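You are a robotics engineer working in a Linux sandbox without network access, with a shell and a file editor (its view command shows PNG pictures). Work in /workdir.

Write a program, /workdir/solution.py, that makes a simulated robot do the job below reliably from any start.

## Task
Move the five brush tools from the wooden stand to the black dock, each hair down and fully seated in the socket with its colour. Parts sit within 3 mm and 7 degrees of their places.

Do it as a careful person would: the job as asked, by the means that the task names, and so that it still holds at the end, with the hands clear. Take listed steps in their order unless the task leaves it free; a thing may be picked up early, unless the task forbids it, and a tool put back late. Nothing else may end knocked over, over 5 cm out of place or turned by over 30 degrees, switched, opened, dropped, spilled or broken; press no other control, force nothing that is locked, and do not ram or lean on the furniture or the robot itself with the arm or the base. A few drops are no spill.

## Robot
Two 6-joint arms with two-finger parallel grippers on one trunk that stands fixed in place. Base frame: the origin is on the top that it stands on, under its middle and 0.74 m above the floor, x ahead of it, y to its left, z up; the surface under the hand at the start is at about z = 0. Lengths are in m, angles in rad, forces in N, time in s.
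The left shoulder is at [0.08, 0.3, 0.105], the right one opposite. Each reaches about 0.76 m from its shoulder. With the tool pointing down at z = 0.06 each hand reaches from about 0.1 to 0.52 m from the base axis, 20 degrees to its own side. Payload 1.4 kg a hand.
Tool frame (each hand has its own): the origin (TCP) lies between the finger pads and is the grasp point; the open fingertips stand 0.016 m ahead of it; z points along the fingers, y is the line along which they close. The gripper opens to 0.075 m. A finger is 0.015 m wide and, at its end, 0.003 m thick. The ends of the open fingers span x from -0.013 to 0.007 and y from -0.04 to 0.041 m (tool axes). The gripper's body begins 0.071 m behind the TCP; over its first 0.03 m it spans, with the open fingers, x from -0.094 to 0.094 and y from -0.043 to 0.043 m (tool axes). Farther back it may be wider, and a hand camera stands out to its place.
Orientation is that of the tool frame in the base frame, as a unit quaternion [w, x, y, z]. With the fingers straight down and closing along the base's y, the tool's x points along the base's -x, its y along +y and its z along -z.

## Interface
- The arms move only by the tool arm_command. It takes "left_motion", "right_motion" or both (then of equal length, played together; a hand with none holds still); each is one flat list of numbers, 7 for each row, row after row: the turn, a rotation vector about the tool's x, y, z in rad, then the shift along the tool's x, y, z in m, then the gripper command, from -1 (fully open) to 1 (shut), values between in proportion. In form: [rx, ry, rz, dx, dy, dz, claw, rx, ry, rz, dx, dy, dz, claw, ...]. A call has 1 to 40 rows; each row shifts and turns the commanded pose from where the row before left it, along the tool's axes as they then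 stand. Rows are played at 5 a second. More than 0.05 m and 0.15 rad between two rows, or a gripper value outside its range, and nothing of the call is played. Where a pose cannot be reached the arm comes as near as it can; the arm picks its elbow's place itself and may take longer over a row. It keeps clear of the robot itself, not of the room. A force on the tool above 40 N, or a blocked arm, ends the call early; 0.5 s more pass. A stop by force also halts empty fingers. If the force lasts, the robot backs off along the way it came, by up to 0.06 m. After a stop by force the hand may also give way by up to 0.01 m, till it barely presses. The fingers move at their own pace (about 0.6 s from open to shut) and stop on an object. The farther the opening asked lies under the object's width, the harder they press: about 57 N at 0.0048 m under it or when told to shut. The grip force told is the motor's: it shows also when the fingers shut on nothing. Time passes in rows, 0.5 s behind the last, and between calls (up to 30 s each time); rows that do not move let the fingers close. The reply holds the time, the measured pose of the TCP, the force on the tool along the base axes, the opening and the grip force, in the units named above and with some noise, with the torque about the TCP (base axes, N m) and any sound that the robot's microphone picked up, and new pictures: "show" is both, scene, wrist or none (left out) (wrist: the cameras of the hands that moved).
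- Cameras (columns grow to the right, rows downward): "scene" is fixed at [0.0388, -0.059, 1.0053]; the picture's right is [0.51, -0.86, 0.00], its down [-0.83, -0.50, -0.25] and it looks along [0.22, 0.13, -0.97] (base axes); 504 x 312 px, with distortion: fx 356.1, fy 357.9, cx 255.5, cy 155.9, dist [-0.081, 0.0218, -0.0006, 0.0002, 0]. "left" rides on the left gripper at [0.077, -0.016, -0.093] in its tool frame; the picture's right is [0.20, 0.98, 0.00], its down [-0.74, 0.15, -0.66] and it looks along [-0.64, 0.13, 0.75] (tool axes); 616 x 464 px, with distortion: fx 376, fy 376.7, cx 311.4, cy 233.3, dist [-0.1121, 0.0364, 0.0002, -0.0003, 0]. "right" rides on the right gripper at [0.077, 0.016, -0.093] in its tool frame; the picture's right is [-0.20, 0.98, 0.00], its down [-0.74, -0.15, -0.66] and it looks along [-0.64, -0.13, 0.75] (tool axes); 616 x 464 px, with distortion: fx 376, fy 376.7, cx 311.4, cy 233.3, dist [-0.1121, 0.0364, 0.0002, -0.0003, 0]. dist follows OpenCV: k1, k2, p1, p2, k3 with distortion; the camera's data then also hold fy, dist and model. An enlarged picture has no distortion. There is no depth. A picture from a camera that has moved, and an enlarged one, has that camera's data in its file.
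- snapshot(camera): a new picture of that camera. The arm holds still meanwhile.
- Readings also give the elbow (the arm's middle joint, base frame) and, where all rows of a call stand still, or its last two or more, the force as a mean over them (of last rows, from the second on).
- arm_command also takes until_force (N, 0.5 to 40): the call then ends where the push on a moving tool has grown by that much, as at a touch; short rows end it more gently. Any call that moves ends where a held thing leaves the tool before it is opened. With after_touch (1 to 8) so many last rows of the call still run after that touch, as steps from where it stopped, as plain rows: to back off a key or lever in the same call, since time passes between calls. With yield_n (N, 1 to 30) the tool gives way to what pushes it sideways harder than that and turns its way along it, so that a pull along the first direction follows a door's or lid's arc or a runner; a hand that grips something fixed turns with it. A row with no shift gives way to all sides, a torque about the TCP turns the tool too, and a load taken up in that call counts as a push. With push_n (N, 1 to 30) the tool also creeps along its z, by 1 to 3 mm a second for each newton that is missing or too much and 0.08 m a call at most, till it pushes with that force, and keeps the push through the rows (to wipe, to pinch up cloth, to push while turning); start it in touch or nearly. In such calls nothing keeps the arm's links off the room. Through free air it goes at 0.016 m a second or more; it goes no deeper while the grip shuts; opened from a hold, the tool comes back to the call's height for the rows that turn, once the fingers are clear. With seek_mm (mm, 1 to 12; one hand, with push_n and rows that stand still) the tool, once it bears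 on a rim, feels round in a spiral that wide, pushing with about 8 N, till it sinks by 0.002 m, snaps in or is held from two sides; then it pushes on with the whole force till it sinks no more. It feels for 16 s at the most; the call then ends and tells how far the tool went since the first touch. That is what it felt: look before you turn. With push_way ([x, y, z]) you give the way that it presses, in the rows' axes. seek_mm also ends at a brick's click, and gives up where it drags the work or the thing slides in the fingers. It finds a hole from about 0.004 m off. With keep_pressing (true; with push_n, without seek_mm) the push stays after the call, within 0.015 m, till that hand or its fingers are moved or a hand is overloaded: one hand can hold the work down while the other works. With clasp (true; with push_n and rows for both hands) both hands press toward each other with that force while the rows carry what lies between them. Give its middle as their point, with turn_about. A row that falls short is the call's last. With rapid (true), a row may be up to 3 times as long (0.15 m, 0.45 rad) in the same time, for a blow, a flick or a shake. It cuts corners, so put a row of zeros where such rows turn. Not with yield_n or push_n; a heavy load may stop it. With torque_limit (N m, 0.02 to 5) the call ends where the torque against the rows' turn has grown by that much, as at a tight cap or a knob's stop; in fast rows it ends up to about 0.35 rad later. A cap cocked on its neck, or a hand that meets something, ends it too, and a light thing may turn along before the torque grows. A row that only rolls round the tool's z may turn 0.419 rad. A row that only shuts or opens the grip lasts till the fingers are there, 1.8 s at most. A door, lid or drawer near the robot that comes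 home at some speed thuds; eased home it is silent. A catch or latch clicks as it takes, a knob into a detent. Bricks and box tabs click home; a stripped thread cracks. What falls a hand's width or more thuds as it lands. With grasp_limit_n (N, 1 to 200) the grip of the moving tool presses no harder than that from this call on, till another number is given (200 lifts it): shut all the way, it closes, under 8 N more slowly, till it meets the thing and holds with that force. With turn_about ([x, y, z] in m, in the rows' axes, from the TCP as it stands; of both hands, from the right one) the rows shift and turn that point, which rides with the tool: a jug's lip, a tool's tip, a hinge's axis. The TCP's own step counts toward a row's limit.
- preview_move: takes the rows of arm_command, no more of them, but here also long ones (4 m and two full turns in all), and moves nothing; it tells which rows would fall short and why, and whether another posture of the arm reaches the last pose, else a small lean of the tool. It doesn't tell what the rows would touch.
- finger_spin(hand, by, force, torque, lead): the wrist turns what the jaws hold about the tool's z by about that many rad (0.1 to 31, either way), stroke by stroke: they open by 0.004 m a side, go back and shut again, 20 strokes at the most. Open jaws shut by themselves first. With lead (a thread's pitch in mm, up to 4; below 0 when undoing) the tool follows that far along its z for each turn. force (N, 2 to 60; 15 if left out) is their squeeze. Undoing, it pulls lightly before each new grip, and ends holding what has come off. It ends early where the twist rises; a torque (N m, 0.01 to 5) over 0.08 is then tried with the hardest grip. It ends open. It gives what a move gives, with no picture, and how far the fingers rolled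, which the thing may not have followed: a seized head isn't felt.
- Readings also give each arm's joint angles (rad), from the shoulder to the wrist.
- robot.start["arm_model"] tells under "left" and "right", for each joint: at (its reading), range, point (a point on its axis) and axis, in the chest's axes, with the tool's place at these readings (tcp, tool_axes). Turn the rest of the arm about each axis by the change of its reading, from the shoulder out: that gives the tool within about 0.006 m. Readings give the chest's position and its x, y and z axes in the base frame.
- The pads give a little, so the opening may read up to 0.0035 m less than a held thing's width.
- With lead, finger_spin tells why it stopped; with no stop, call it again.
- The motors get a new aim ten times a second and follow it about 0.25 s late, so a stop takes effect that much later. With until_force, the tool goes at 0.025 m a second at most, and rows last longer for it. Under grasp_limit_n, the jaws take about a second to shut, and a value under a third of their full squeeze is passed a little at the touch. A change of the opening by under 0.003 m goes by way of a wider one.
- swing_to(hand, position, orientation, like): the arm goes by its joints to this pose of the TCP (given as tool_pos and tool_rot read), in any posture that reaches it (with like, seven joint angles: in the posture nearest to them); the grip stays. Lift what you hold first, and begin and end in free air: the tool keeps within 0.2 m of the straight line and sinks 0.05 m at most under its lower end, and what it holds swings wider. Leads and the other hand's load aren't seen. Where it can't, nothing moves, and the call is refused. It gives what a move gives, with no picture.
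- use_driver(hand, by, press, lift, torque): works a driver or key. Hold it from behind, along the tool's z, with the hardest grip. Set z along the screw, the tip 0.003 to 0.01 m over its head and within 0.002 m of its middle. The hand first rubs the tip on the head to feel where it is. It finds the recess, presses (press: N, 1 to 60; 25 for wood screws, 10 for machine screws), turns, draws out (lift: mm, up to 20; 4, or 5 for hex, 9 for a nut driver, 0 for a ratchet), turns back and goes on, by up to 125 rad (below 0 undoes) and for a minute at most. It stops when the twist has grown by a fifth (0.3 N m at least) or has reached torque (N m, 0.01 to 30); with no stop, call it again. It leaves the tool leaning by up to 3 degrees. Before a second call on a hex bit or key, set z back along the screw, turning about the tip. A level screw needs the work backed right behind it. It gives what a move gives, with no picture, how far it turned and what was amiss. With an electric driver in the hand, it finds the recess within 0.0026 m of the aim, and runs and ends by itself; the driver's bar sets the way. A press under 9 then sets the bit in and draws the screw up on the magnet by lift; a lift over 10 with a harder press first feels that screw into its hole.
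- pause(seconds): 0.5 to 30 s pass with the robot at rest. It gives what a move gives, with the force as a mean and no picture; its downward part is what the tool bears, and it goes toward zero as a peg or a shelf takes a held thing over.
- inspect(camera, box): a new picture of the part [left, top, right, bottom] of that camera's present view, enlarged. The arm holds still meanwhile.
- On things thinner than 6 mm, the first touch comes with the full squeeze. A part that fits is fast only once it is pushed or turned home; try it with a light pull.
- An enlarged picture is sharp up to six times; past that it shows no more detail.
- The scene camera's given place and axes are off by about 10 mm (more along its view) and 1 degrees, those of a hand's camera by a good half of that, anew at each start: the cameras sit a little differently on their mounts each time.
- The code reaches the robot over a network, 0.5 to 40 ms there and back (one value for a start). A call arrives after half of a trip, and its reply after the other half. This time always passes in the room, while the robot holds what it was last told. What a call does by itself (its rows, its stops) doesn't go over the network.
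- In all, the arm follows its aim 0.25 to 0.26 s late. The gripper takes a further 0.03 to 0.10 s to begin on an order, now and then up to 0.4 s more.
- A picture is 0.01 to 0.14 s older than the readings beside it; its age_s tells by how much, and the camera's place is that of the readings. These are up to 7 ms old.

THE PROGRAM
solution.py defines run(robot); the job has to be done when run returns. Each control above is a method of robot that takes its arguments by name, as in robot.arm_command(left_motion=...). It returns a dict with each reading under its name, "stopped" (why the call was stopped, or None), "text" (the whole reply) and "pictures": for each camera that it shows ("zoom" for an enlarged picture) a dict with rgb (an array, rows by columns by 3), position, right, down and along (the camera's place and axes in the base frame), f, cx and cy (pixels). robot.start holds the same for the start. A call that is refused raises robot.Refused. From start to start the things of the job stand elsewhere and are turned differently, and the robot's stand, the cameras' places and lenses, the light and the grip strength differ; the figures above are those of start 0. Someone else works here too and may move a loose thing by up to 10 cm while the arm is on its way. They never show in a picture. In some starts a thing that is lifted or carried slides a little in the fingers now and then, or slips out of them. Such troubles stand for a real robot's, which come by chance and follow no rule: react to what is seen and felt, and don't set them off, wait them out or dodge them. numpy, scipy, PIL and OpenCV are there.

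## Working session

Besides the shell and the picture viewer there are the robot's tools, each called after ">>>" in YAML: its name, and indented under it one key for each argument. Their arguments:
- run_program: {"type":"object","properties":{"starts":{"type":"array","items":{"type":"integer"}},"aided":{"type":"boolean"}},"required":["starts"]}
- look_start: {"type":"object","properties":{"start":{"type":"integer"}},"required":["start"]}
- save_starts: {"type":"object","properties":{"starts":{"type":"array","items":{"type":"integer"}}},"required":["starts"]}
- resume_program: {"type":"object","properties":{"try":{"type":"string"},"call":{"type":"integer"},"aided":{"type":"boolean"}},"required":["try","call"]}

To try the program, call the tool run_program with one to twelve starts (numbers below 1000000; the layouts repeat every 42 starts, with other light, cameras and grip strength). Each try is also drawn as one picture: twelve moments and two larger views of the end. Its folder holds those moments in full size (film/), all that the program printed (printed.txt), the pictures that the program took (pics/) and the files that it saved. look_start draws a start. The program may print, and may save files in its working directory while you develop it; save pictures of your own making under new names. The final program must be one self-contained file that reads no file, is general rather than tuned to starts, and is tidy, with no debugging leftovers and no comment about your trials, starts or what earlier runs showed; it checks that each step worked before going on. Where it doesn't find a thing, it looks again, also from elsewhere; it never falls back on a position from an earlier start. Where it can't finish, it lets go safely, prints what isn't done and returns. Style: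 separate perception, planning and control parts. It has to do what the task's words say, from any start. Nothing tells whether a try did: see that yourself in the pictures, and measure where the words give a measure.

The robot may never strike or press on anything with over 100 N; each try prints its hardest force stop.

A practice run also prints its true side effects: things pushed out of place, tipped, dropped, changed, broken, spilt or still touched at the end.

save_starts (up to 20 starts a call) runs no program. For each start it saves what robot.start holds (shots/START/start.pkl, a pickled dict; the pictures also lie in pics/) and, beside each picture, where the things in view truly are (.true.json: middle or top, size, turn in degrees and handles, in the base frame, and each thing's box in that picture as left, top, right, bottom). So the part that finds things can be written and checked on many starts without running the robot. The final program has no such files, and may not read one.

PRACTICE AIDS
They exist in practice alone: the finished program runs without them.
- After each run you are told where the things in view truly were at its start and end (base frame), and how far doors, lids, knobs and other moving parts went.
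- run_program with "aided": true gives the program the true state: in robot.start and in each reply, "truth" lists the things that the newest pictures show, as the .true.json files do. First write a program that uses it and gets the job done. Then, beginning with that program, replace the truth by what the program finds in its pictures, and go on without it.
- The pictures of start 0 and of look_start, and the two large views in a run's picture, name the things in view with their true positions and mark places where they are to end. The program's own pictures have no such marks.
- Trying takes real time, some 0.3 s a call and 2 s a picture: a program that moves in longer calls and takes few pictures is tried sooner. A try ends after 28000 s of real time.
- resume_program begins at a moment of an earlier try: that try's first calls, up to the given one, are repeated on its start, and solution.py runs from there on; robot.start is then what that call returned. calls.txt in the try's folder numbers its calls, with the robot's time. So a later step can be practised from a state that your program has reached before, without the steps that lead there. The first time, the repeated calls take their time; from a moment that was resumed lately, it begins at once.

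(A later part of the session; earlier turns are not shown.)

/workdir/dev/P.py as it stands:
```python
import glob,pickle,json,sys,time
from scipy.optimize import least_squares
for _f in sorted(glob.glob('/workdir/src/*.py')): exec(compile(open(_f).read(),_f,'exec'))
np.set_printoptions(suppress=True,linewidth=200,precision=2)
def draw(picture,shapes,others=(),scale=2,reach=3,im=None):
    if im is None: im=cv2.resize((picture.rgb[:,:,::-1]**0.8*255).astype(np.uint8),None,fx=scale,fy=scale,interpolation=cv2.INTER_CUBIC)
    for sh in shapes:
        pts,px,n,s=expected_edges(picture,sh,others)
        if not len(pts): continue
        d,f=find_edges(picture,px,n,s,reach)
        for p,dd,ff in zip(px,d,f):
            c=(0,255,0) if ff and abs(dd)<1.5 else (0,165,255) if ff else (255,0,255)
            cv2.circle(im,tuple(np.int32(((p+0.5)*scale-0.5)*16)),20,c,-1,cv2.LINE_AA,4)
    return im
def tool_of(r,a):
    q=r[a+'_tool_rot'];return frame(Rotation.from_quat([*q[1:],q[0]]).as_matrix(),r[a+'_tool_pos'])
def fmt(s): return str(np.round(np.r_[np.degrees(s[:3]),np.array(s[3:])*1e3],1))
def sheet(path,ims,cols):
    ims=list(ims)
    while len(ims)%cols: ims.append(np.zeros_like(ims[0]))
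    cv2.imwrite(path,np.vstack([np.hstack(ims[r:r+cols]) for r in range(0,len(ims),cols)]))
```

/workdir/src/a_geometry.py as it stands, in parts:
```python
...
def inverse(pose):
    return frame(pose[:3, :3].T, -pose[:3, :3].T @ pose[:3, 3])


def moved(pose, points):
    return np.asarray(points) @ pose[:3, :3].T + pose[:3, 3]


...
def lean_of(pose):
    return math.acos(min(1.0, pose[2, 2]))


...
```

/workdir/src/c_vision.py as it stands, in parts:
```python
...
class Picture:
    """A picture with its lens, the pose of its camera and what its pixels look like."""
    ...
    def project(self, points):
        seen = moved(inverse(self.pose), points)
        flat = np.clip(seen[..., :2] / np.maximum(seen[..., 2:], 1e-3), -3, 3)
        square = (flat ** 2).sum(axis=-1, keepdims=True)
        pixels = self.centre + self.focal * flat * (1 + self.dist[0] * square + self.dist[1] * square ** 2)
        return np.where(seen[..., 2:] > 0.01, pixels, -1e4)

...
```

View /workdir/tmp/g.png

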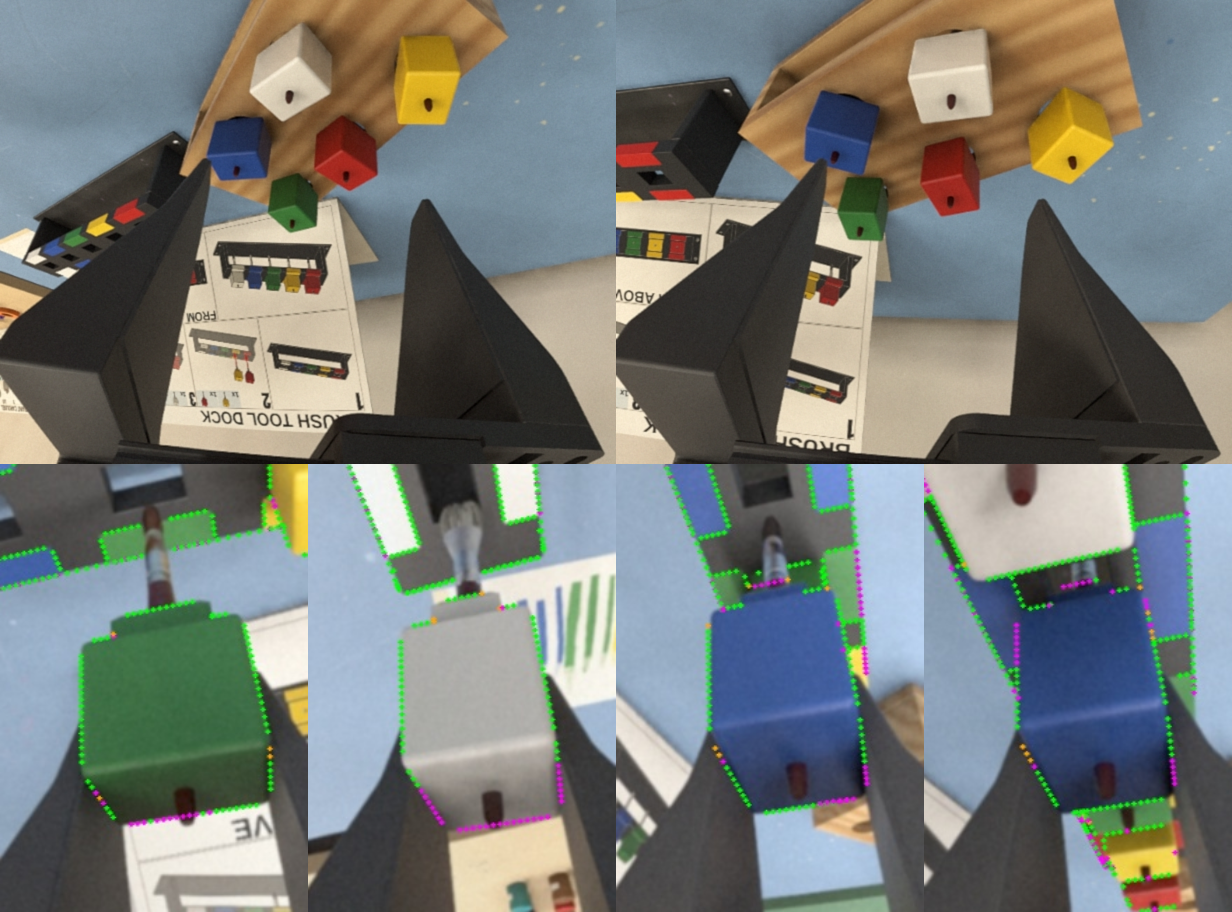

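```bash
cd /workdir/dev; cat > heldset.py <<'E'
from P import *
def load(pattern='013_start*'):
    out=[]
    for d in sorted(glob.glob('/workdir/runs/'+pattern)):
        try: H=pickle.load(open(d+'/held.pkl','rb'));R=pickle.load(open(d+'/rec.pkl','rb'))
        except FileNotFoundError: continue
        for n,c,mount,tool,guess,G in H:
            r=R[n][2];(side,data),=r['pictures'].items();t=[x for x in r.get('truth',[]) if x['name'].startswith(c)]
            out.append(dict(run=d.split('/')[-1],n=n,c=c,mount=mount,tool=tool,G=G,data=data,tilt=t[0]['tilt'] if t else None,lean=np.degrees(lean_of(tool@G))))
    return out
if __name__=='__main__':
    S=load();pickle.dump(S,open('/workdir/tmp/held.pkl','wb'));print(len(S),[(s['run'],s['n'],s['tilt'],round(s['lean'],1)) for s in S if s['tilt'] is not None and abs(s['tilt']-s['lean'])>2])
    ims=[]
    for s in S[::4][:20]:
        p=Picture(s['data'],s['mount']);G=s['G'];e=moved(inverse(G),p.eye);ax=int(abs(e[1])>abs(e[0]));f=np.eye(3)[ax]*np.sign(e[ax]);l=np.cross([0,0,1],f)
        c=p.project(moved(G,[0,0,0]));im=np.uint8(p.rgb[:,:,::-1]**0.7*255);im=cv2.resize(im,None,fx=1.25,fy=1.25,interpolation=cv2.INTER_CUBIC)
        for pt,sd in[((0,0,-.063),.006),((0,0,-.028)+f*.0035,.006),((0,0,-.012)+f*TENON[ax]/2,.012),((0,0,.034)+f*BLOCK[ax]/2,.02),((0,0,.034)+f*.002,.005),((0,0,.041),.005),((0,0,.034)-f*BLOCK[ax]/2,.02)]:
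            for sg in(-1,1): a,b=np.int32(p.project(moved(G,[pt+sg*l*sd,pt+sg*l*(sd+.003)]))*1.25);cv2.line(im,tuple(a),tuple(b),(255,0,255),1)
        x=int(c[0]*1.25);ims.append(im[30:430,x-90:x+90])
    sheet('/workdir/tmp/g.png',ims,10)
E
python3 heldset.py
```

```text
75 [('013_start5', 111, 3, np.float64(0.1)), ('013_start6', 41, 6, np.float64(3.4)), ('013_start6', 105, 6, np.float64(0.1)), ('013_start6', 108, 5, np.float64(0.9))]
```

View /workdir/tmp/g.png

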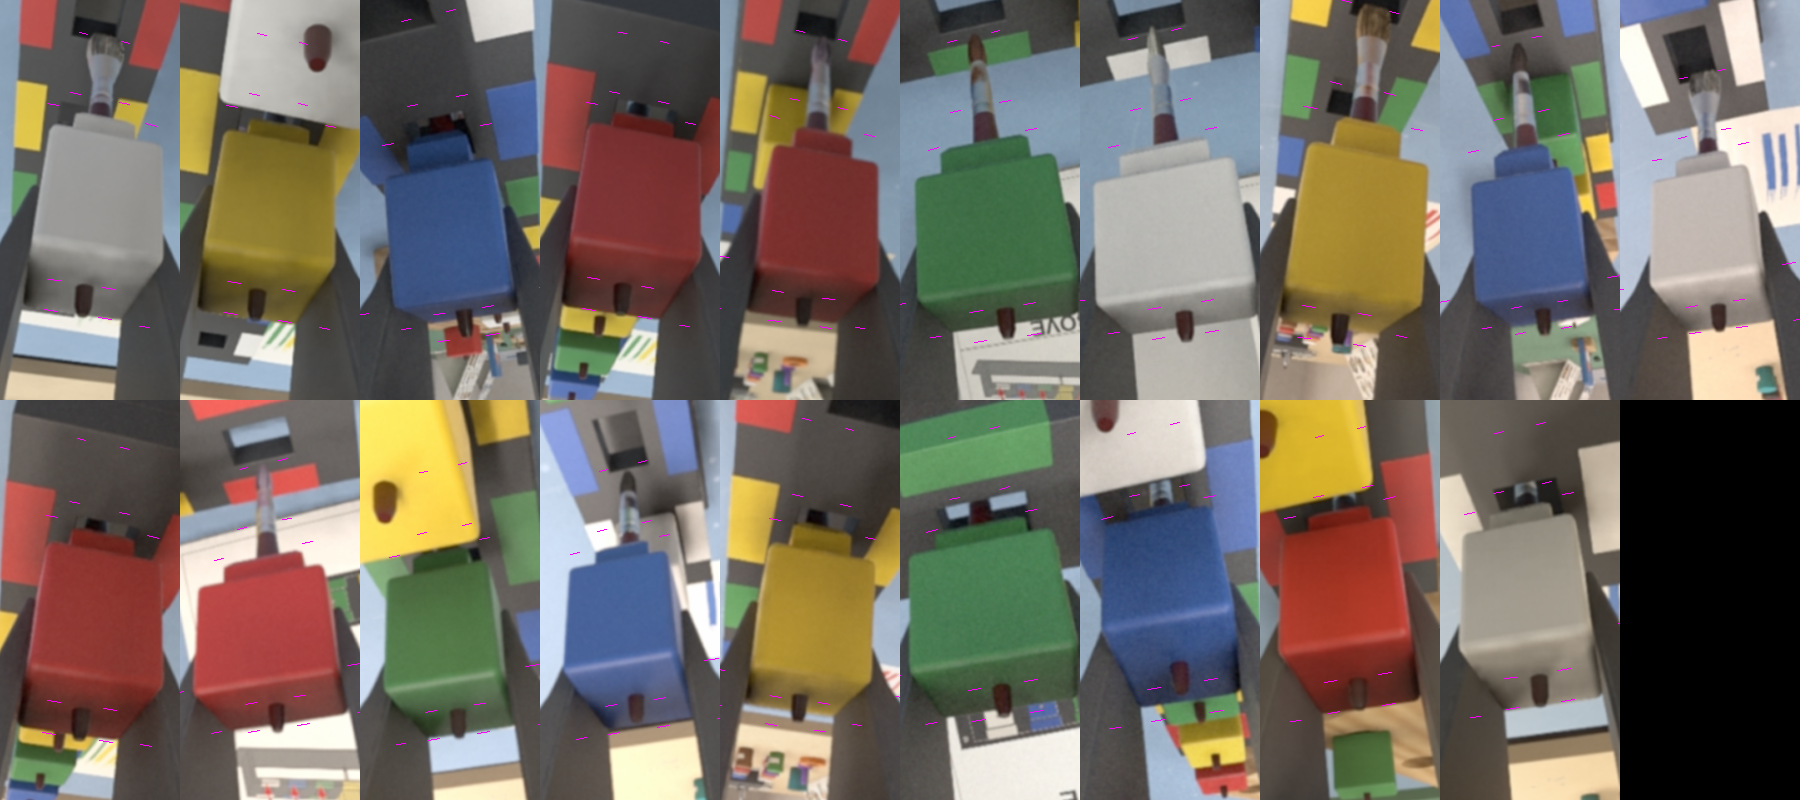

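```bash
cd /workdir; ls; wc -l src/*.py; cat src/0_head.py src/a_geometry.py src/b_shapes.py
```

```text
dev
pics
runs
shots
solution.py
src
start0
tmp
   12 src/0_head.py
  159 src/a_geometry.py
  189 src/b_shapes.py
  216 src/c_vision.py
   97 src/d_finding.py
   77 src/e_world.py
  103 src/f_planning.py
   68 src/g_paths.py
  101 src/h_arm.py
  187 src/i_job.py
 1209 total
"""Moves the five brush tools from the wooden stand into the dock's sockets of their colours."""

import copy
import itertools
import math
from collections import namedtuple

import cv2
import numpy as np
from scipy.optimize import linear_sum_assignment
from scipy.spatial.transform import Rotation

# ---------------------------------------------------------------- geometry

def rotation(vector):
    """Rotation matrix of a rotation vector."""
    return cv2.Rodrigues(np.asarray(vector, float))[0]


def rotation_vector(matrix):
    return Rotation.from_matrix(matrix[:3, :3]).as_rotvec()


def frame(rot=None, place=(0, 0, 0)):
    pose = np.eye(4)
    if rot is not None:
        pose[:3, :3] = rot
    pose[:3, 3] = place
    return pose


def upright(place, yaw):
    return frame(rotation([0, 0, yaw]), place)


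def inverse(pose):
    return frame(pose[:3, :3].T, -pose[:3, :3].T @ pose[:3, 3])


def moved(pose, points):
    return np.asarray(points) @ pose[:3, :3].T + pose[:3, 3]


def shifted(pose, shift):
    return frame(pose[:3, :3], pose[:3, 3] + shift)


def raised(pose, height):
    return shifted(pose, [0, 0, height])


def nudged(pose, step):
    """The pose turned by step[:3] and shifted by step[3:], in its own axes."""
    return pose @ frame(rotation(step[:3]), step[3:])


def turned(pose, vector, pivot):
    """The pose turned by a rotation vector in base axes about a point."""
    rot = rotation(vector)
    return frame(rot, pivot - rot @ pivot) @ pose


def offset(start, end):
    """The step that nudges start into end."""
    relative = inverse(start) @ end
    return np.r_[rotation_vector(relative), relative[:3, 3]]


def gap(one, other):
    """Distance and angle between two poses."""
    step = offset(one, other)
    return np.linalg.norm(step[3:]), np.linalg.norm(step[:3])


def yaw_of(pose):
    return math.atan2(pose[1, 0], pose[0, 0])


def lean_of(pose):
    return math.acos(min(1.0, pose[2, 2]))


def wrapped(angle, period=2 * math.pi):
    return (angle + period / 2) % period - period / 2


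def hand_pose(place, heading, tilt):
    """Fingers down, leaning by tilt so that they point toward the heading."""
    return frame(rotation([0, 0, heading]) @ rotation([0, -tilt, 0]) @ np.diag([-1.0, 1, -1]), place)


class Kinematics:
    """One arm: a base yaw, three parallel pitch joints, a side lean and a roll.

    The joints truly stand off their readings by self.errors.
    """

    JOINTS = [0, 1, 3, 4, 5, 6]

    def __init__(self, model, chest):
        self.rest = np.array(model["at"])[self.JOINTS]
        self.low, self.high = np.array(model["range"])[self.JOINTS].T
        self.points = np.array(model["point"])[self.JOINTS] + chest
        self.axes = np.array(model["axis"])[self.JOINTS]
        self.axes /= np.linalg.norm(self.axes, axis=1)[:, None]
        left, _, right = np.linalg.svd(np.array(model["tool_axes"]).T)
        self.tool = frame(left @ right, np.array(model["tcp"]) + chest)
        self.base = self.points[0]
        self.wrist = self.points[5] + self.axes[5] * ((self.points[4] - self.points[5]) @ self.axes[5])
        self.wrist_in_tool = moved(inverse(self.tool), self.wrist)
        self.shoulder = (np.linalg.norm((self.points[1] - self.base)[:2]), self.points[1][2])
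        self.lengths = np.linalg.norm(np.diff([*self.points[1:4], self.wrist], axis=0), axis=1)
        self.signs = np.sign([self.axes[0][2], *self.axes[1:4, 1], self.axes[4][0], -self.axes[5][2]])
        self.zero = self.rest - self.signs * self._angles(self.tool)
        self.errors = np.zeros(6)

    def _angles(self, pose):
        wrist = pose[:3, :3] @ self.wrist_in_tool + pose[:3, 3]
        dx, dy = wrist[0] - self.base[0], wrist[1] - self.base[1]
        yaw = math.atan2(dy, dx)
        cos, sin = math.cos(yaw), math.sin(yaw)
        rot = np.array([[cos, sin, 0], [-sin, cos, 0], [0, 0, 1]]) @ pose[:3, :3]
        pitch = math.atan2(rot[0, 2], -rot[2, 2])
        side = math.asin(max(-1.0, min(1.0, rot[1, 2])))
        roll = math.atan2(rot[1, 0], rot[1, 1])
        upper, fore, last = self.lengths
        out = math.hypot(dx, dy) - self.shoulder[0] - last * math.sin(pitch)
        up = wrist[2] - self.shoulder[1] + last * math.cos(pitch)
        bend = (out * out + up * up - upper * upper - fore * fore) / (2 * upper * fore)
        if abs(bend) > 1:
            return None
        bend = math.acos(bend)
        rise = math.atan2(up, out) + math.atan2(fore * math.sin(bend), upper + fore * math.cos(bend))
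        return np.array([yaw, -rise, bend, rise - bend - pitch, side, roll])

    def solve(self, pose):
        """Joint angles of a pose, regardless of their limits; None beyond the arm's length."""
        angles = self._angles(pose)
        return None if angles is None else self.zero + self.signs * angles

    def pose_at(self, joints):
        pose = np.eye(4)
        for point, axis, turn in zip(self.points, self.axes, joints - self.rest):
            rot = rotation(axis * turn)
            pose = pose @ frame(rot, point - rot @ point)
        return pose @ self.tool

    def reading_for(self, pose):
        """What the arm reads when its tool truly is at the pose."""
        return self.pose_at(self.solve(pose) - self.errors)

    def margin(self, pose):
        """How far, in rad, a true pose keeps from the joint limits and from a stretched elbow."""
        joints = self.solve(pose)
        if joints is None:
            return -1.0
        joints -= self.errors
        bend = (joints[2] - self.zero[2]) * self.signs[2]
        return min((joints - self.low).min(), (self.high - joints).min(), (bend - 0.3) / 2.5)

    def bearing(self, point):
        return math.atan2(point[1] - self.base[1], point[0] - self.base[0])

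    def within_reach(self, pose, pivot, margin, most):
        """The pose, leaning back toward the arm's base about pivot by as little as gives it this margin."""
        bearing = self.bearing(pivot)
        for lean in np.arange(0, most + 1e-6, 0.015):
            leaning = turned(pose, [lean * math.sin(bearing), -lean * math.cos(bearing), 0], pivot)
            if self.margin(leaning) >= margin:
                return leaning
        return None
# ---------------------------------------------------------------- shapes of the things

COLOURS = ("red", "yellow", "green", "blue", "white")
SURFACES = COLOURS + ("paint", "wood", "not wood", "dark", "not dark")

# A brush's frame lies under the middle of its block, x along the long side. The frames of the
# stand and the dock lie in the middle of their top faces, x along the long side.
BLOCK = (0.036, 0.028, 0.034)
TENON = (0.024, 0.016, 0.012)
KNOB_TOP = 0.041
BRUSH_DROP = 0.063
SHAFT = 0.007

TOP = 0.082
STAND = (0.23, 0.12)
STAND_BOARD = 0.012
DOCK = (0.308, 0.056)
DOCK_PLATE = 0.012
DOCK_LEG = 0.008
DOCK_FOOT = (0.348, 0.069, 0.003)
SOCKET_PITCH = 0.058
LABEL = (0.040, 0.0128)
OPENINGS = {
    "stand": np.array([(-0.075, 0.032, 0), (0, 0.032, 0), (0.075, 0.032, 0), (-0.0375, -0.032, 0), (0.0375, -0.032, 0)]),
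    "dock": np.array([(index * SOCKET_PITCH, 0, 0) for index in range(-2, 3)]),
}

FULL_OPENING = 0.075
# Outline of the finger on the +y side in tool axes, y counted from its inner face: up the inner
# edge, over the tip and down the outer edge.
FINGER_OUTLINE = np.array([
    (-0.0441, 0.0003, -0.0346), (-0.0075, -0.0003, 0.0134), (0.0030, 0.0, 0.0159),
    (0.0065, 0.0019, 0.0160), (0.0072, 0.0066, -0.0134), (0.0081, 0.0169, -0.0405)])
FINGER_ROOT = np.array([(0.009, 0.027, -0.058), (0.009, 0.0, -0.058), (-0.065, 0.0, -0.062), (-0.065, 0.027, -0.062)])
# Where the left hand's camera is meant to sit on its gripper; the right one is its mirror image.
LEFT_MOUNT = frame(Rotation.from_matrix(np.array([[0.202, 0.979, 0.0], [-0.739, 0.152, -0.657],
                                                  [-0.643, 0.133, 0.754]]).T).as_matrix(), (0.0775, -0.0161, -0.0932))
MOUNTS = {"left": LEFT_MOUNT, "right": np.diag([1.0, -1, 1, 1]) @ LEFT_MOUNT @ np.diag([-1.0, 1, 1, 1])}


class Box:
    """A box of one surface, with edges rounded by some radius. Without a surface it only hides things."""

    def __init__(self, surface, size, middle, rounding=0.0, pose=None):
        self.surface, self.half, self.rounding = surface, np.array(size) / 2, rounding
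        self.pose = frame(place=middle) if pose is None else pose @ frame(place=middle)
        self.into = inverse(self.pose)

    def placed(self, pose):
        return Box(self.surface, 2 * self.half, (0, 0, 0), self.rounding, pose @ self.pose)

    def entry(self, eye, points):
        """Where the rays from eye to points enter the box, as a share of their length; else inf."""
        start = moved(self.into, eye)
        rays = moved(self.into, points) - start
        rays[np.abs(rays) < 1e-9] = 1e-9
        half = self.half - 0.4 * self.rounding
        one, other = (-half - start) / rays, (half - start) / rays
        near, far = np.minimum(one, other).max(axis=1), np.maximum(one, other).min(axis=1)
        return np.where((near < far) & (far > 0), near, np.inf)

    def distance(self, points):
        return np.linalg.norm(np.maximum(np.abs(moved(self.into, points)) - self.half, 0), axis=-1)

    def outline(self, eye):
        """Its silhouette from eye, as (start, end, outward, surface) lines."""
        start = moved(self.into, eye)
        core = self.half - self.rounding
        for axis, one, other in itertools.product(range(3), (-1, 1), (-1, 1)):
            first, second = (axis + 1) % 3, (axis + 2) % 3
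            if (one * start[first] > self.half[first]) == (other * start[second] > self.half[second]):
                continue
            corner, along = np.zeros(3), np.eye(3)[axis]
            corner[[first, second]] = one * core[first], other * core[second]
            outward = np.cross(along, corner - start)
            outward *= np.sign(outward @ corner) / np.linalg.norm(outward)
            corner += self.rounding * outward
            yield (moved(self.pose, corner - core[axis] * along), moved(self.pose, corner + core[axis] * along),
                   self.pose[:3, :3] @ outward, self.surface)


class Shape:
    """What a camera sees of a thing: boxes, lines drawn on their faces, and spots of known surface."""

    def __init__(self, boxes=(), lines=(), spots=()):
        self.boxes, self.lines, self.spots = list(boxes), list(lines), list(spots)

    def placed(self, pose):
        rot = pose[:3, :3]
        return Shape([box.placed(pose) for box in self.boxes],
                     [(moved(pose, start), moved(pose, end), rot @ outward, surface, rot @ normal)
                      for start, end, outward, surface, normal in self.lines],
                     [(moved(pose, point), surface) for point, surface in self.spots])

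    def __add__(self, other):
        return Shape(self.boxes + other.boxes, self.lines + other.lines, self.spots + other.spots)

    def edges(self, eye):
        """Lines to be expected from eye, each with whether it is a silhouette."""
        for box in self.boxes:
            if box.surface:
                yield from ((*line, True) for line in box.outline(eye))
        for start, end, outward, surface, normal in self.lines:
            sight = eye - start
            if sight @ normal > 0.08 * np.linalg.norm(sight):
                yield start, end, outward, surface, False


def block_shape(colour):
    """A brush as far as it shows when it sits in a hole or socket."""
    spots = [(np.array([x, y, z]), colour) for x in (-0.012, 0.012) for y in (-0.009, 0.009) for z in (0.012, 0.028)]
    return Shape([Box(colour, BLOCK, (0, 0, BLOCK[2] / 2), 0.002)], spots=spots)


def brush_shape(colour):
    tenon = Box(colour, np.add(TENON, (0, 0, 0.006)), (0, 0, 0.003 - TENON[2] / 2), 0.0025)
    shaft = Box(None, (SHAFT, SHAFT, BRUSH_DROP - TENON[2]), (0, 0, -(BRUSH_DROP + TENON[2]) / 2))
    return block_shape(colour) + Shape([tenon, shaft])


def unknown_block_shape():
    """A block of any colour that may be turned any way."""
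    spots = [(np.array([x, y, z]), "paint") for x in (-0.008, 0.008) for y in (-0.008, 0.008) for z in (0.012, 0.03)]
    return Shape([Box(None, (0.04, 0.04, BLOCK[2]), (0, 0, BLOCK[2] / 2))], spots=spots)


def stand_shape():
    length, width = STAND
    boxes = [Box("wood", (length, width, STAND_BOARD), (0, 0, z)) for z in (-STAND_BOARD / 2, STAND_BOARD / 2 - TOP)]
    boxes += [Box("wood", (STAND_BOARD, width, TOP), (side * (length - STAND_BOARD) / 2, 0, -TOP / 2))
              for side in (-1, 1)]
    spots = [(np.array([x, y, 0]), "wood") for x in np.linspace(-0.108, 0.108, 7) for y in (-0.054, 0, 0.054)]
    around = [(x, y) for x in np.linspace(-0.1, 0.1, 5) for y in (-0.073, 0.073)]
    around += [(x, y) for x in (-0.128, 0.128) for y in (-0.045, 0, 0.045)]
    return Shape(boxes, spots=spots + [(np.array([x, y, 0]), "not wood") for x, y in around])


def dock_shape(colours):
    length, width = DOCK
    boxes = [Box("dark", (length, width, DOCK_PLATE), (0, 0, -DOCK_PLATE / 2)),
             Box("dark", DOCK_FOOT, (0, 0, DOCK_FOOT[2] / 2 - TOP))]
    boxes += [Box("dark", (DOCK_LEG, width, TOP), (side * (length - DOCK_LEG) / 2, 0, -TOP / 2)) for side in (-1, 1)]
    along, across, up = np.eye(3)
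    lines, spots = [], []
    for (socket, colour), side in itertools.product(zip(OPENINGS["dock"], colours), (-1, 1)):
        out, half = side * across, along * LABEL[0] / 2
        rim = socket + out * width / 2
        inner, lower = rim - out * LABEL[1], rim - up * DOCK_PLATE
        lines += [(inner - half, inner + half, -out, colour, up), (lower - half, lower + half, -up, colour, out),
                  (rim - half, rim + half, out, colour, -out)]
        for end in (-1, 1):
            lines += [(inner + end * half, rim + end * half, end * along, colour, up),
                      (lower + end * half, rim + end * half, end * along, colour, out)]
            spots += [((rim + inner + end * half) / 2, colour),
                      ((rim + inner + end * along * SOCKET_PITCH) / 2, "dark")]
        spots.append((socket + side * along * SOCKET_PITCH / 3, "dark"))
    return Shape(boxes, lines, spots)


def fingers_shape(opening, eye):
    """The outlines of both fingers, in tool axes, as the hand's camera at eye sees them."""
    lines, spots = [], []
    for side in (-1, 1):
        outline = finger_corners(side, opening)[:len(FINGER_OUTLINE)]
        for start, end in zip(outline, outline[1:]):
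            outward = np.cross(end - start, start - eye)
            outward *= np.sign(outward @ (start - outline.mean(axis=0))) / np.linalg.norm(outward)
            lines.append((start, end, outward, "dark", (eye - start) / np.linalg.norm(eye - start)))
            for share in (0.25, 0.75):
                point = start + share * (end - start)
                spots += [(point - 0.0015 * outward, "dark"), (point + 0.0015 * outward, "not dark")]
    return Shape(lines=lines, spots=spots)


def finger_corners(side, opening):
    return (np.vstack([FINGER_OUTLINE, FINGER_ROOT]) + (0, opening / 2, 0)) * (1, side, 1)


def hand_spheres(mount, opening):
    """Middles (tool axes) and radii of spheres that cover the hand and some room around it."""
    spheres = [(*mount[:3, 3], 0.024)]
    spheres += [(*point, 0.016) for point in np.linspace(mount[:3, 3], (0, 0, -0.1), 5)]
    spheres += [(x, y, -0.086, 0.024) for x in (-0.08, -0.04, 0) for y in (-0.03, 0, 0.03)]
    spheres += [(-0.044, 0, z, 0.05) for z in (-0.13, -0.17)]
    for side in (-1, 1):
        corners = finger_corners(side, opening)
        spheres += [(*point, 0.0025) for pair in zip(corners, corners[1:]) for point in np.linspace(*pair, 3, False)]
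    spheres = np.array(spheres)
    return spheres[:, :3], spheres[:, 3]
```

```bash
cd /workdir; cat src/c_vision.py src/d_finding.py
```

```text
# ---------------------------------------------------------------- perception: pictures and fitting

def ramp(value, zero, one):
    return np.clip((value - zero) / (one - zero), 0, 1)


def surface_maps(rgb):
    """For each kind of surface, how much each pixel looks like it, from 0 to 1."""
    hue, sat, val = cv2.split(cv2.cvtColor(rgb, cv2.COLOR_RGB2HSV))

    def within(middle, width, fade):
        return ramp(np.abs((hue - middle + 180) % 360 - 180), width + fade, width)

    level = np.clip(np.percentile(val, 80) / 0.7, 0.7, 1.25)
    lit, bluish = ramp(val, 0.09, 0.15), within(210, 30, 20)
    white = ramp(sat + 0.2 * bluish, 0.38, 0.28) * ramp(val / level, 0.38, 0.5)
    dark = ramp(val / level, 0.45, 0.33) * ramp(sat * val, 0.12, 0.07)
    wood = within(30, 9, 5) * ramp(sat, 0.26, 0.36) * ramp(sat, 0.85, 0.72) * ramp(val, 0.12, 0.2)
    vivid = [within(0, 11, 6) * ramp(sat, 0.42, 0.55) * lit,
             within(51, 11, 4) * ramp(sat + ramp(hue, 42, 50) * 0.2, 0.55, 0.68) * lit,
             within(120, 35, 20) * ramp(sat, 0.22, 0.34) * lit,
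             within(228, 12, 6) * ramp(sat + ramp(hue, 215, 224) * 0.1, 0.42, 0.54) * lit]
    paint = np.max([*vivid, 0.5 * white], axis=0)
    return dict(zip(SURFACES, np.float32([*vivid, white, paint, wood, 1 - wood, dark, 1 - dark])))


def sampled(image, pixels):
    """Values of the image at a two-dimensional array of pixels; zero outside it."""
    return cv2.remap(image, pixels.astype(np.float32), None, cv2.INTER_LINEAR)


class Picture:
    """A picture with its lens, the pose of its camera and what its pixels look like."""

    def __init__(self, data, pose=None):
        self.rgb = cv2.GaussianBlur(np.float32(data["rgb"]) / 255, (0, 0), 0.8)
        self.size = np.array(self.rgb.shape[1::-1])
        self.focal = np.array([data["f"], data.get("fy", data["f"])])
        self.centre = np.array([data["cx"], data["cy"]])
        self.dist = data.get("dist", np.zeros(5))
        if pose is None:
            axes = np.array([data["right"], data["down"], data["along"]]).T
            pose = frame(Rotation.from_matrix(axes).as_matrix(), data["position"])
        self.pose = pose
        self.maps = surface_maps(self.rgb)
        self.hidden = np.zeros(self.rgb.shape[:2], np.uint8)

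    @property
    def eye(self):
        return self.pose[:3, 3]

    def project(self, points):
        seen = moved(inverse(self.pose), points)
        flat = np.clip(seen[..., :2] / np.maximum(seen[..., 2:], 1e-3), -3, 3)
        square = (flat ** 2).sum(axis=-1, keepdims=True)
        pixels = self.centre + self.focal * flat * (1 + self.dist[0] * square + self.dist[1] * square ** 2)
        return np.where(seen[..., 2:] > 0.01, pixels, -1e4)

    def shows(self, pixels, border=4):
        """Which pixels lie in the picture and are not behind the hand's own fingers."""
        inside = ((pixels > border) & (pixels < self.size - 1 - border)).all(axis=-1)
        column, row = np.moveaxis(np.clip(pixels, 0, self.size - 1).astype(int), -1, 0)
        return inside & (self.hidden[row, column] == 0)

    def hide(self, points):
        hull = cv2.convexHull(np.int32(self.project(points)))
        cv2.fillConvexPoly(self.hidden, hull, 1)
        cv2.polylines(self.hidden, [hull], True, 1, 7)

    def unhidden(self):
        """The picture for looking at what lies between the fingers."""
        picture = copy.copy(self)
        picture.hidden = np.zeros_like(self.hidden)
        return picture

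    def likeness(self, surface, blur=0.0):
        return cv2.GaussianBlur(self.maps[surface], (0, 0), blur) if blur else self.maps[surface]

    def likeness_at(self, surface, points, others=()):
        """How much those of the points that are in view look like the surface."""
        pixels = self.project(points)
        clear = self.shows(pixels)
        for box in others:
            clear &= box.entry(self.eye, points) > 0.975
        return sampled(self.maps[surface], pixels[None, clear]).mean() if clear.any() else 0.0


# A thing's pose as a picture shows it, with the share and the number of its edge points that agree.
Fit = namedtuple("Fit", "pose share count")


def expected_edges(picture, shape, others):
    """Points along the edges of a placed shape that the picture should show."""
    rows = []
    for start, end, outward, surface, silhouette in shape.edges(picture.eye):
        length = np.linalg.norm(np.diff(picture.project([start, end]), axis=0))
        count = int(min(length, 400) / 5)
        for share in (np.arange(count) + 1) / (count + 1):
            rows.append((*(start + share * (end - start)), *(end - start), *outward,
                         SURFACES.index(surface), silhouette))
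    rows = np.array(rows).reshape(-1, 11)
    rows = rows[picture.shows(picture.project(rows[:, :3]))]
    points, along, outward, surfaces, silhouette = rows[:, :3], rows[:, 3:6], rows[:, 6:9], rows[:, 9], rows[:, 10] > 0
    keep = np.ones(len(rows), bool)
    for box in shape.boxes + list(others):
        entry = box.entry(picture.eye, points + 0.001 * outward)
        alike = silhouette & (surfaces == SURFACES.index(box.surface) if box.surface else False)
        keep &= (entry > 0.975) & ~(alike & np.isfinite(entry))
    points, along, outward = points[keep], along[keep], outward[keep]
    pixels = picture.project(points)
    tangents = picture.project(points + 0.01 * along) - pixels
    normals = tangents[:, ::-1] * (1, -1) / (np.linalg.norm(tangents, axis=1, keepdims=True) + 1e-12)
    normals *= np.sign(((picture.project(points + 0.001 * outward) - pixels) * normals).sum(axis=1))[:, None]
    return points, pixels, normals, surfaces[keep].astype(int)


def find_edges(picture, pixels, normals, surfaces, reach):
    """How far along each normal the surface really ends, and whether an end was found at all."""
    steps = np.arange(-reach - 4, reach + 4.01, 0.5)
    track = pixels[:, None] + steps[:, None] * normals[:, None]
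    colour, like = sampled(picture.rgb, track), np.zeros(track.shape[:2], np.float32)
    for surface in set(surfaces):
        like[surfaces == surface] = sampled(picture.likeness(SURFACES[surface]), track[surfaces == surface])
    like = cv2.blur(like, (4, 1))
    change = np.zeros_like(like)
    change[:, 1:-1] = np.linalg.norm(colour[:, 2:] - colour[:, :-2], axis=2)
    peak = (change[:, 8:-8] >= change[:, 7:-9]) & (change[:, 8:-8] >= change[:, 9:-7])
    inside, outside = like[:, 3:-13], like[:, 14:-2]
    score = peak * inside * (1 - 0.85 * outside) * ramp(change[:, 8:-8], 0.008, 0.06)
    score *= picture.shows(track[:, 8:-8]) * np.exp(-0.7 * (steps[8:-8] / reach) ** 2)
    best, index = score.argmax(axis=1) + 8, np.arange(len(score))[:, None]
    window = best[:, None] + np.arange(-3, 4)
    weights = change[index, window] ** 3 + 1e-12
    return (weights * steps[window]).sum(axis=1) / weights.sum(axis=1), score.max(axis=1) > 0.12


def fit_pose(picture, shape, guess, spread, reaches=(12, 8, 5, 3, 3), pivot=None, others=(), start=None):
    """Moves a shape from the guess until its edges lie on those of the picture.

    spread tells how far the guess may be off: turns about the pivot's axes, then shifts along them.
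    """
    pivot = guess if pivot is None else pivot
    local, spread = inverse(pivot) @ guess, np.array(spread, float)
    step = np.zeros(6) if start is None else offset(pivot, start @ inverse(local))
    for reach in reaches:
        now = nudged(pivot, step)
        points, pixels, normals, surfaces = expected_edges(picture, shape.placed(now @ local), others)
        if len(points) < 12:
            return Fit(guess, 0.0, 0)
        distances, found = find_edges(picture, pixels, normals, surfaces, reach)
        slopes = np.array([((picture.project(moved(nudged(pivot, step + 1e-5 * unit) @ inverse(now), points))
                             - pixels) * normals).sum(axis=1) / 1e-5 for unit in np.eye(6)]).T
        change = np.zeros(6)
        for width in np.geomspace(reach, max(0.7, reach / 5), 5):
            weights = found / (1 + ((distances - slopes @ change) / width) ** 2) ** 2 / (4 * width) ** 2
            information = slopes.T @ (weights[:, None] * slopes)
            change = np.linalg.solve(information + np.diag(spread ** -2),
                                     slopes.T @ (weights * distances) - step / spread ** 2)
        step += change
    agree = found & (np.abs(distances - slopes @ change) < 1.5)
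    return Fit(nudged(pivot, step) @ local, agree.mean(), int(agree.sum()))


def best_match(picture, shape, poses, blur, others=()):
    """Among many poses (an array), that at which the shape's spots look most as they should."""
    points = np.array([point for point, _ in shape.spots])
    surfaces = np.array([surface for _, surface in shape.spots])
    middle = poses[len(poses) // 2]
    clear = np.ones(len(points), bool)
    for box in others:
        clear &= box.entry(picture.eye, moved(middle, points)) > 0.975
    for box in shape.placed(middle).boxes:
        entry = box.entry(picture.eye, moved(middle, points))
        clear &= np.where(surfaces == "not wood", np.isinf(entry), (entry > 0.8) | (surfaces == box.surface))
    scores = np.zeros(len(poses))
    for surface in set(surfaces[clear]):
        plane = np.where(picture.hidden, np.float32(0.3), picture.likeness(surface, blur))
        own = points[clear & (surfaces == surface)]
        for first in range(0, len(poses), 20000):
            batch = poses[first:first + 20000]
            pixels = picture.project(np.einsum("nij,mj->nmi", batch[:, :3, :3], own) + batch[:, None, :3, 3])
            values = cv2.remap(plane, pixels.astype(np.float32), None, cv2.INTER_LINEAR, borderValue=0.3)
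            scores[first:first + 20000] += values.sum(axis=1)
    return poses[scores.argmax()], scores.max() / max(1, clear.sum())


def pose_grid(pose, xs, ys, zs, yaws):
    """Poses shifted along the base axes and turned about the vertical."""
    turned = np.array([frame(rotation([0, 0, yaw]) @ pose[:3, :3], pose[:3, 3]) for yaw in yaws])
    shifts = np.stack(np.meshgrid(xs, ys, zs, indexing="ij"), axis=-1).reshape(-1, 3)
    poses = np.repeat(turned, len(shifts), axis=0)
    poses[:, :3, 3] += np.tile(shifts, (len(yaws), 1))
    return poses


def search_table(picture, shape, yaws, step=0.003):
    """The upright pose at the fixtures' height, anywhere before the robot, that the picture shows best."""
    border = round(0.17 / step)
    xs, ys = np.arange(-0.05, 0.67, step), np.arange(-0.62, 0.62, step)
    planes = {}
    for point, surface in shape.spots:
        if (surface, point[2]) not in planes:
            places = np.stack(np.meshgrid(xs, ys, TOP + point[2], indexing="ij"), axis=-1)[:, :, 0]
            planes[surface, point[2]] = sampled(picture.likeness(surface), picture.project(places))
    best = (0.0, np.eye(4))
    for yaw in yaws:
        found, rot = {}, rotation([0, 0, yaw])
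        for point, surface in shape.spots:
            row, column = border + np.rint(rot @ point / step)[:2].astype(int)
            found.setdefault(surface, []).append(
                planes[surface, point[2]][row:row + len(xs) - 2 * border, column:column + len(ys) - 2 * border])
        scores = np.prod([sum(values) / len(values) for values in found.values()], axis=0)
        row, column = np.unravel_index(scores.argmax(), scores.shape)
        if scores.max() > best[0]:
            best = scores.max(), upright((xs[border + row], ys[border + column], TOP), yaw)
    return best
# ---------------------------------------------------------------- perception: finding things

# How far a brush that sits in a hole or socket may be off: turns, then shifts.
SEATED = (0.005, 0.005, 0.15, 0.001, 0.001, 0.0005)


def locate_mount(data, mount, opening):
    """Where a hand's camera really sits on its gripper, told by the fingers in its picture."""
    picture = Picture(data, mount)
    fingers = fingers_shape(opening, picture.eye)
    across, along = np.arange(-0.012, 0.0121, 0.0015), np.arange(-0.024, 0.0241, 0.003)
    poses = mount @ pose_grid(np.eye(4), across, across, along, [0]) @ inverse(mount)
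    start, _ = best_match(picture, fingers, poses, 2.0)
    fit = fit_pose(picture, fingers, np.eye(4), [0.018] * 3 + [0.006, 0.006, 0.009], (8, 5, 3, 3), mount, start=start)
    return fit._replace(pose=inverse(fit.pose) @ mount)


def hand_picture(data, tool, mount, opening):
    picture = Picture(data, tool @ mount)
    for side in (-1, 1):
        picture.hide(moved(tool, finger_corners(side, opening)))
    return picture


def is_sure(fit, share=0.5):
    return fit.share >= share and fit.count >= 20


def search_near(picture, shape, guess, others, span, turn):
    """The pose within span and turn of the guess at which a hand's picture shows the shape best."""
    for share in (1.0, 0.25):
        shifts = np.linspace(-1, 1, 19) * span * share
        poses = pose_grid(guess, shifts, shifts, np.linspace(-0.02, 0.02, 5) * share, np.linspace(-1, 1, 9) * turn * share)
        guess, _ = best_match(picture, shape, poses, 1.5 + 50 * span * share, others)
    return guess


def locate_fixture(picture, shape, guess, others):
    return fit_pose(picture, shape, guess, [0.05] * 3 + [0.012] * 3, (14, 10, 7, 5, 3, 3), others=others)


def locate_block(picture, colour, guess, others, spread=SEATED):
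    """A brush that sits in a hole or socket."""
    return fit_pose(picture, block_shape(colour), guess, spread, (12, 8, 5, 3), others=others)


def locate_held(picture, colour, tool, guess):
    """A brush between the pads, which let it slide and turn only in their own plane."""
    picture, shape = picture.unhidden(), brush_shape(colour)
    spread = [0.015, 0.08, 0.015, 0.005, 0.001, 0.005]
    fit = fit_pose(picture, shape, guess, spread, (12, 8, 5, 3, 3), tool)
    if fit.share < 0.65:
        starts = (nudged(tool, [0, turn, 0, along, 0, down]) @ inverse(tool) @ guess for turn, along, down
                  in itertools.product((-0.25, 0, 0.25), (-0.007, 0, 0.007), (-0.007, 0, 0.007)))
        other = max((fit_pose(picture, shape, start, spread, (16, 10, 6, 3, 3), tool) for start in starts),
                    key=lambda fit: fit.share)
        if other.share > fit.share + 0.15:
            return other
    return fit


def read_labels(picture, dock):
    """The colours of the dock's sockets in their order, or None if they cannot be told."""
    spots = np.array([(x, y, 0) for x in (-0.012, 0, 0.012) for y in (-0.0215, 0.0215)])
    scores = np.array([[picture.likeness_at(colour, moved(dock, socket + spots)) for colour in COLOURS]
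                       for socket in OPENINGS["dock"]])
    rows, columns = linear_sum_assignment(-scores)
    return [COLOURS[column] for column in columns] if np.sort(scores[rows, columns])[1] > 0.4 else None


def read_blocks(picture, fixture, pose, colours, spread):
    """Which of these brushes sit in the openings of a fixture: {colour: (index, yaw)}."""
    places = [pose @ frame(place=opening) for opening in OPENINGS[fixture]]
    spots = np.array([point for point, _ in unknown_block_shape().spots])
    scores = np.array([[picture.likeness_at(colour, moved(place, spots)) for colour in colours] for place in places])
    filled = [(index, colours[column]) for index, column in zip(*linear_sum_assignment(-scores))
              if scores[index, column] > 0.25]
    found = {}
    for index, colour in filled:
        around = [unknown_block_shape().boxes[0].placed(places[other]) for other, _ in filled if other != index]
        yaws = np.radians(np.arange(0, 180, 20)) if fixture == "stand" else [0.0]
        fit = max((locate_block(picture, colour, places[index] @ upright((0, 0, 0), yaw), around, spread)
                   for yaw in yaws), key=lambda fit: fit.share)
        if fit.share > 0.5 and fit.count >= 8:
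            found[colour] = int(index), yaw_of(inverse(pose) @ fit.pose)
    return found


def read_stand(picture, pose, colours, others):
    """The stand near the pose, and the brushes in it: each helps to place the other."""
    for spread in ((0.04, 0.04, 0.15, 0.006, 0.006, 0.004), (0.01, 0.01, 0.15, 0.002, 0.002, 0.001), SEATED):
        blocks, shape = read_blocks(picture, "stand", pose, colours, spread), stand_shape()
        for colour, (index, yaw) in blocks.items():
            shape += block_shape(colour).placed(upright(OPENINGS["stand"][index], yaw))
        fit = locate_fixture(picture, shape, pose, others)
        pose = fit.pose
    return fit, blocks
```

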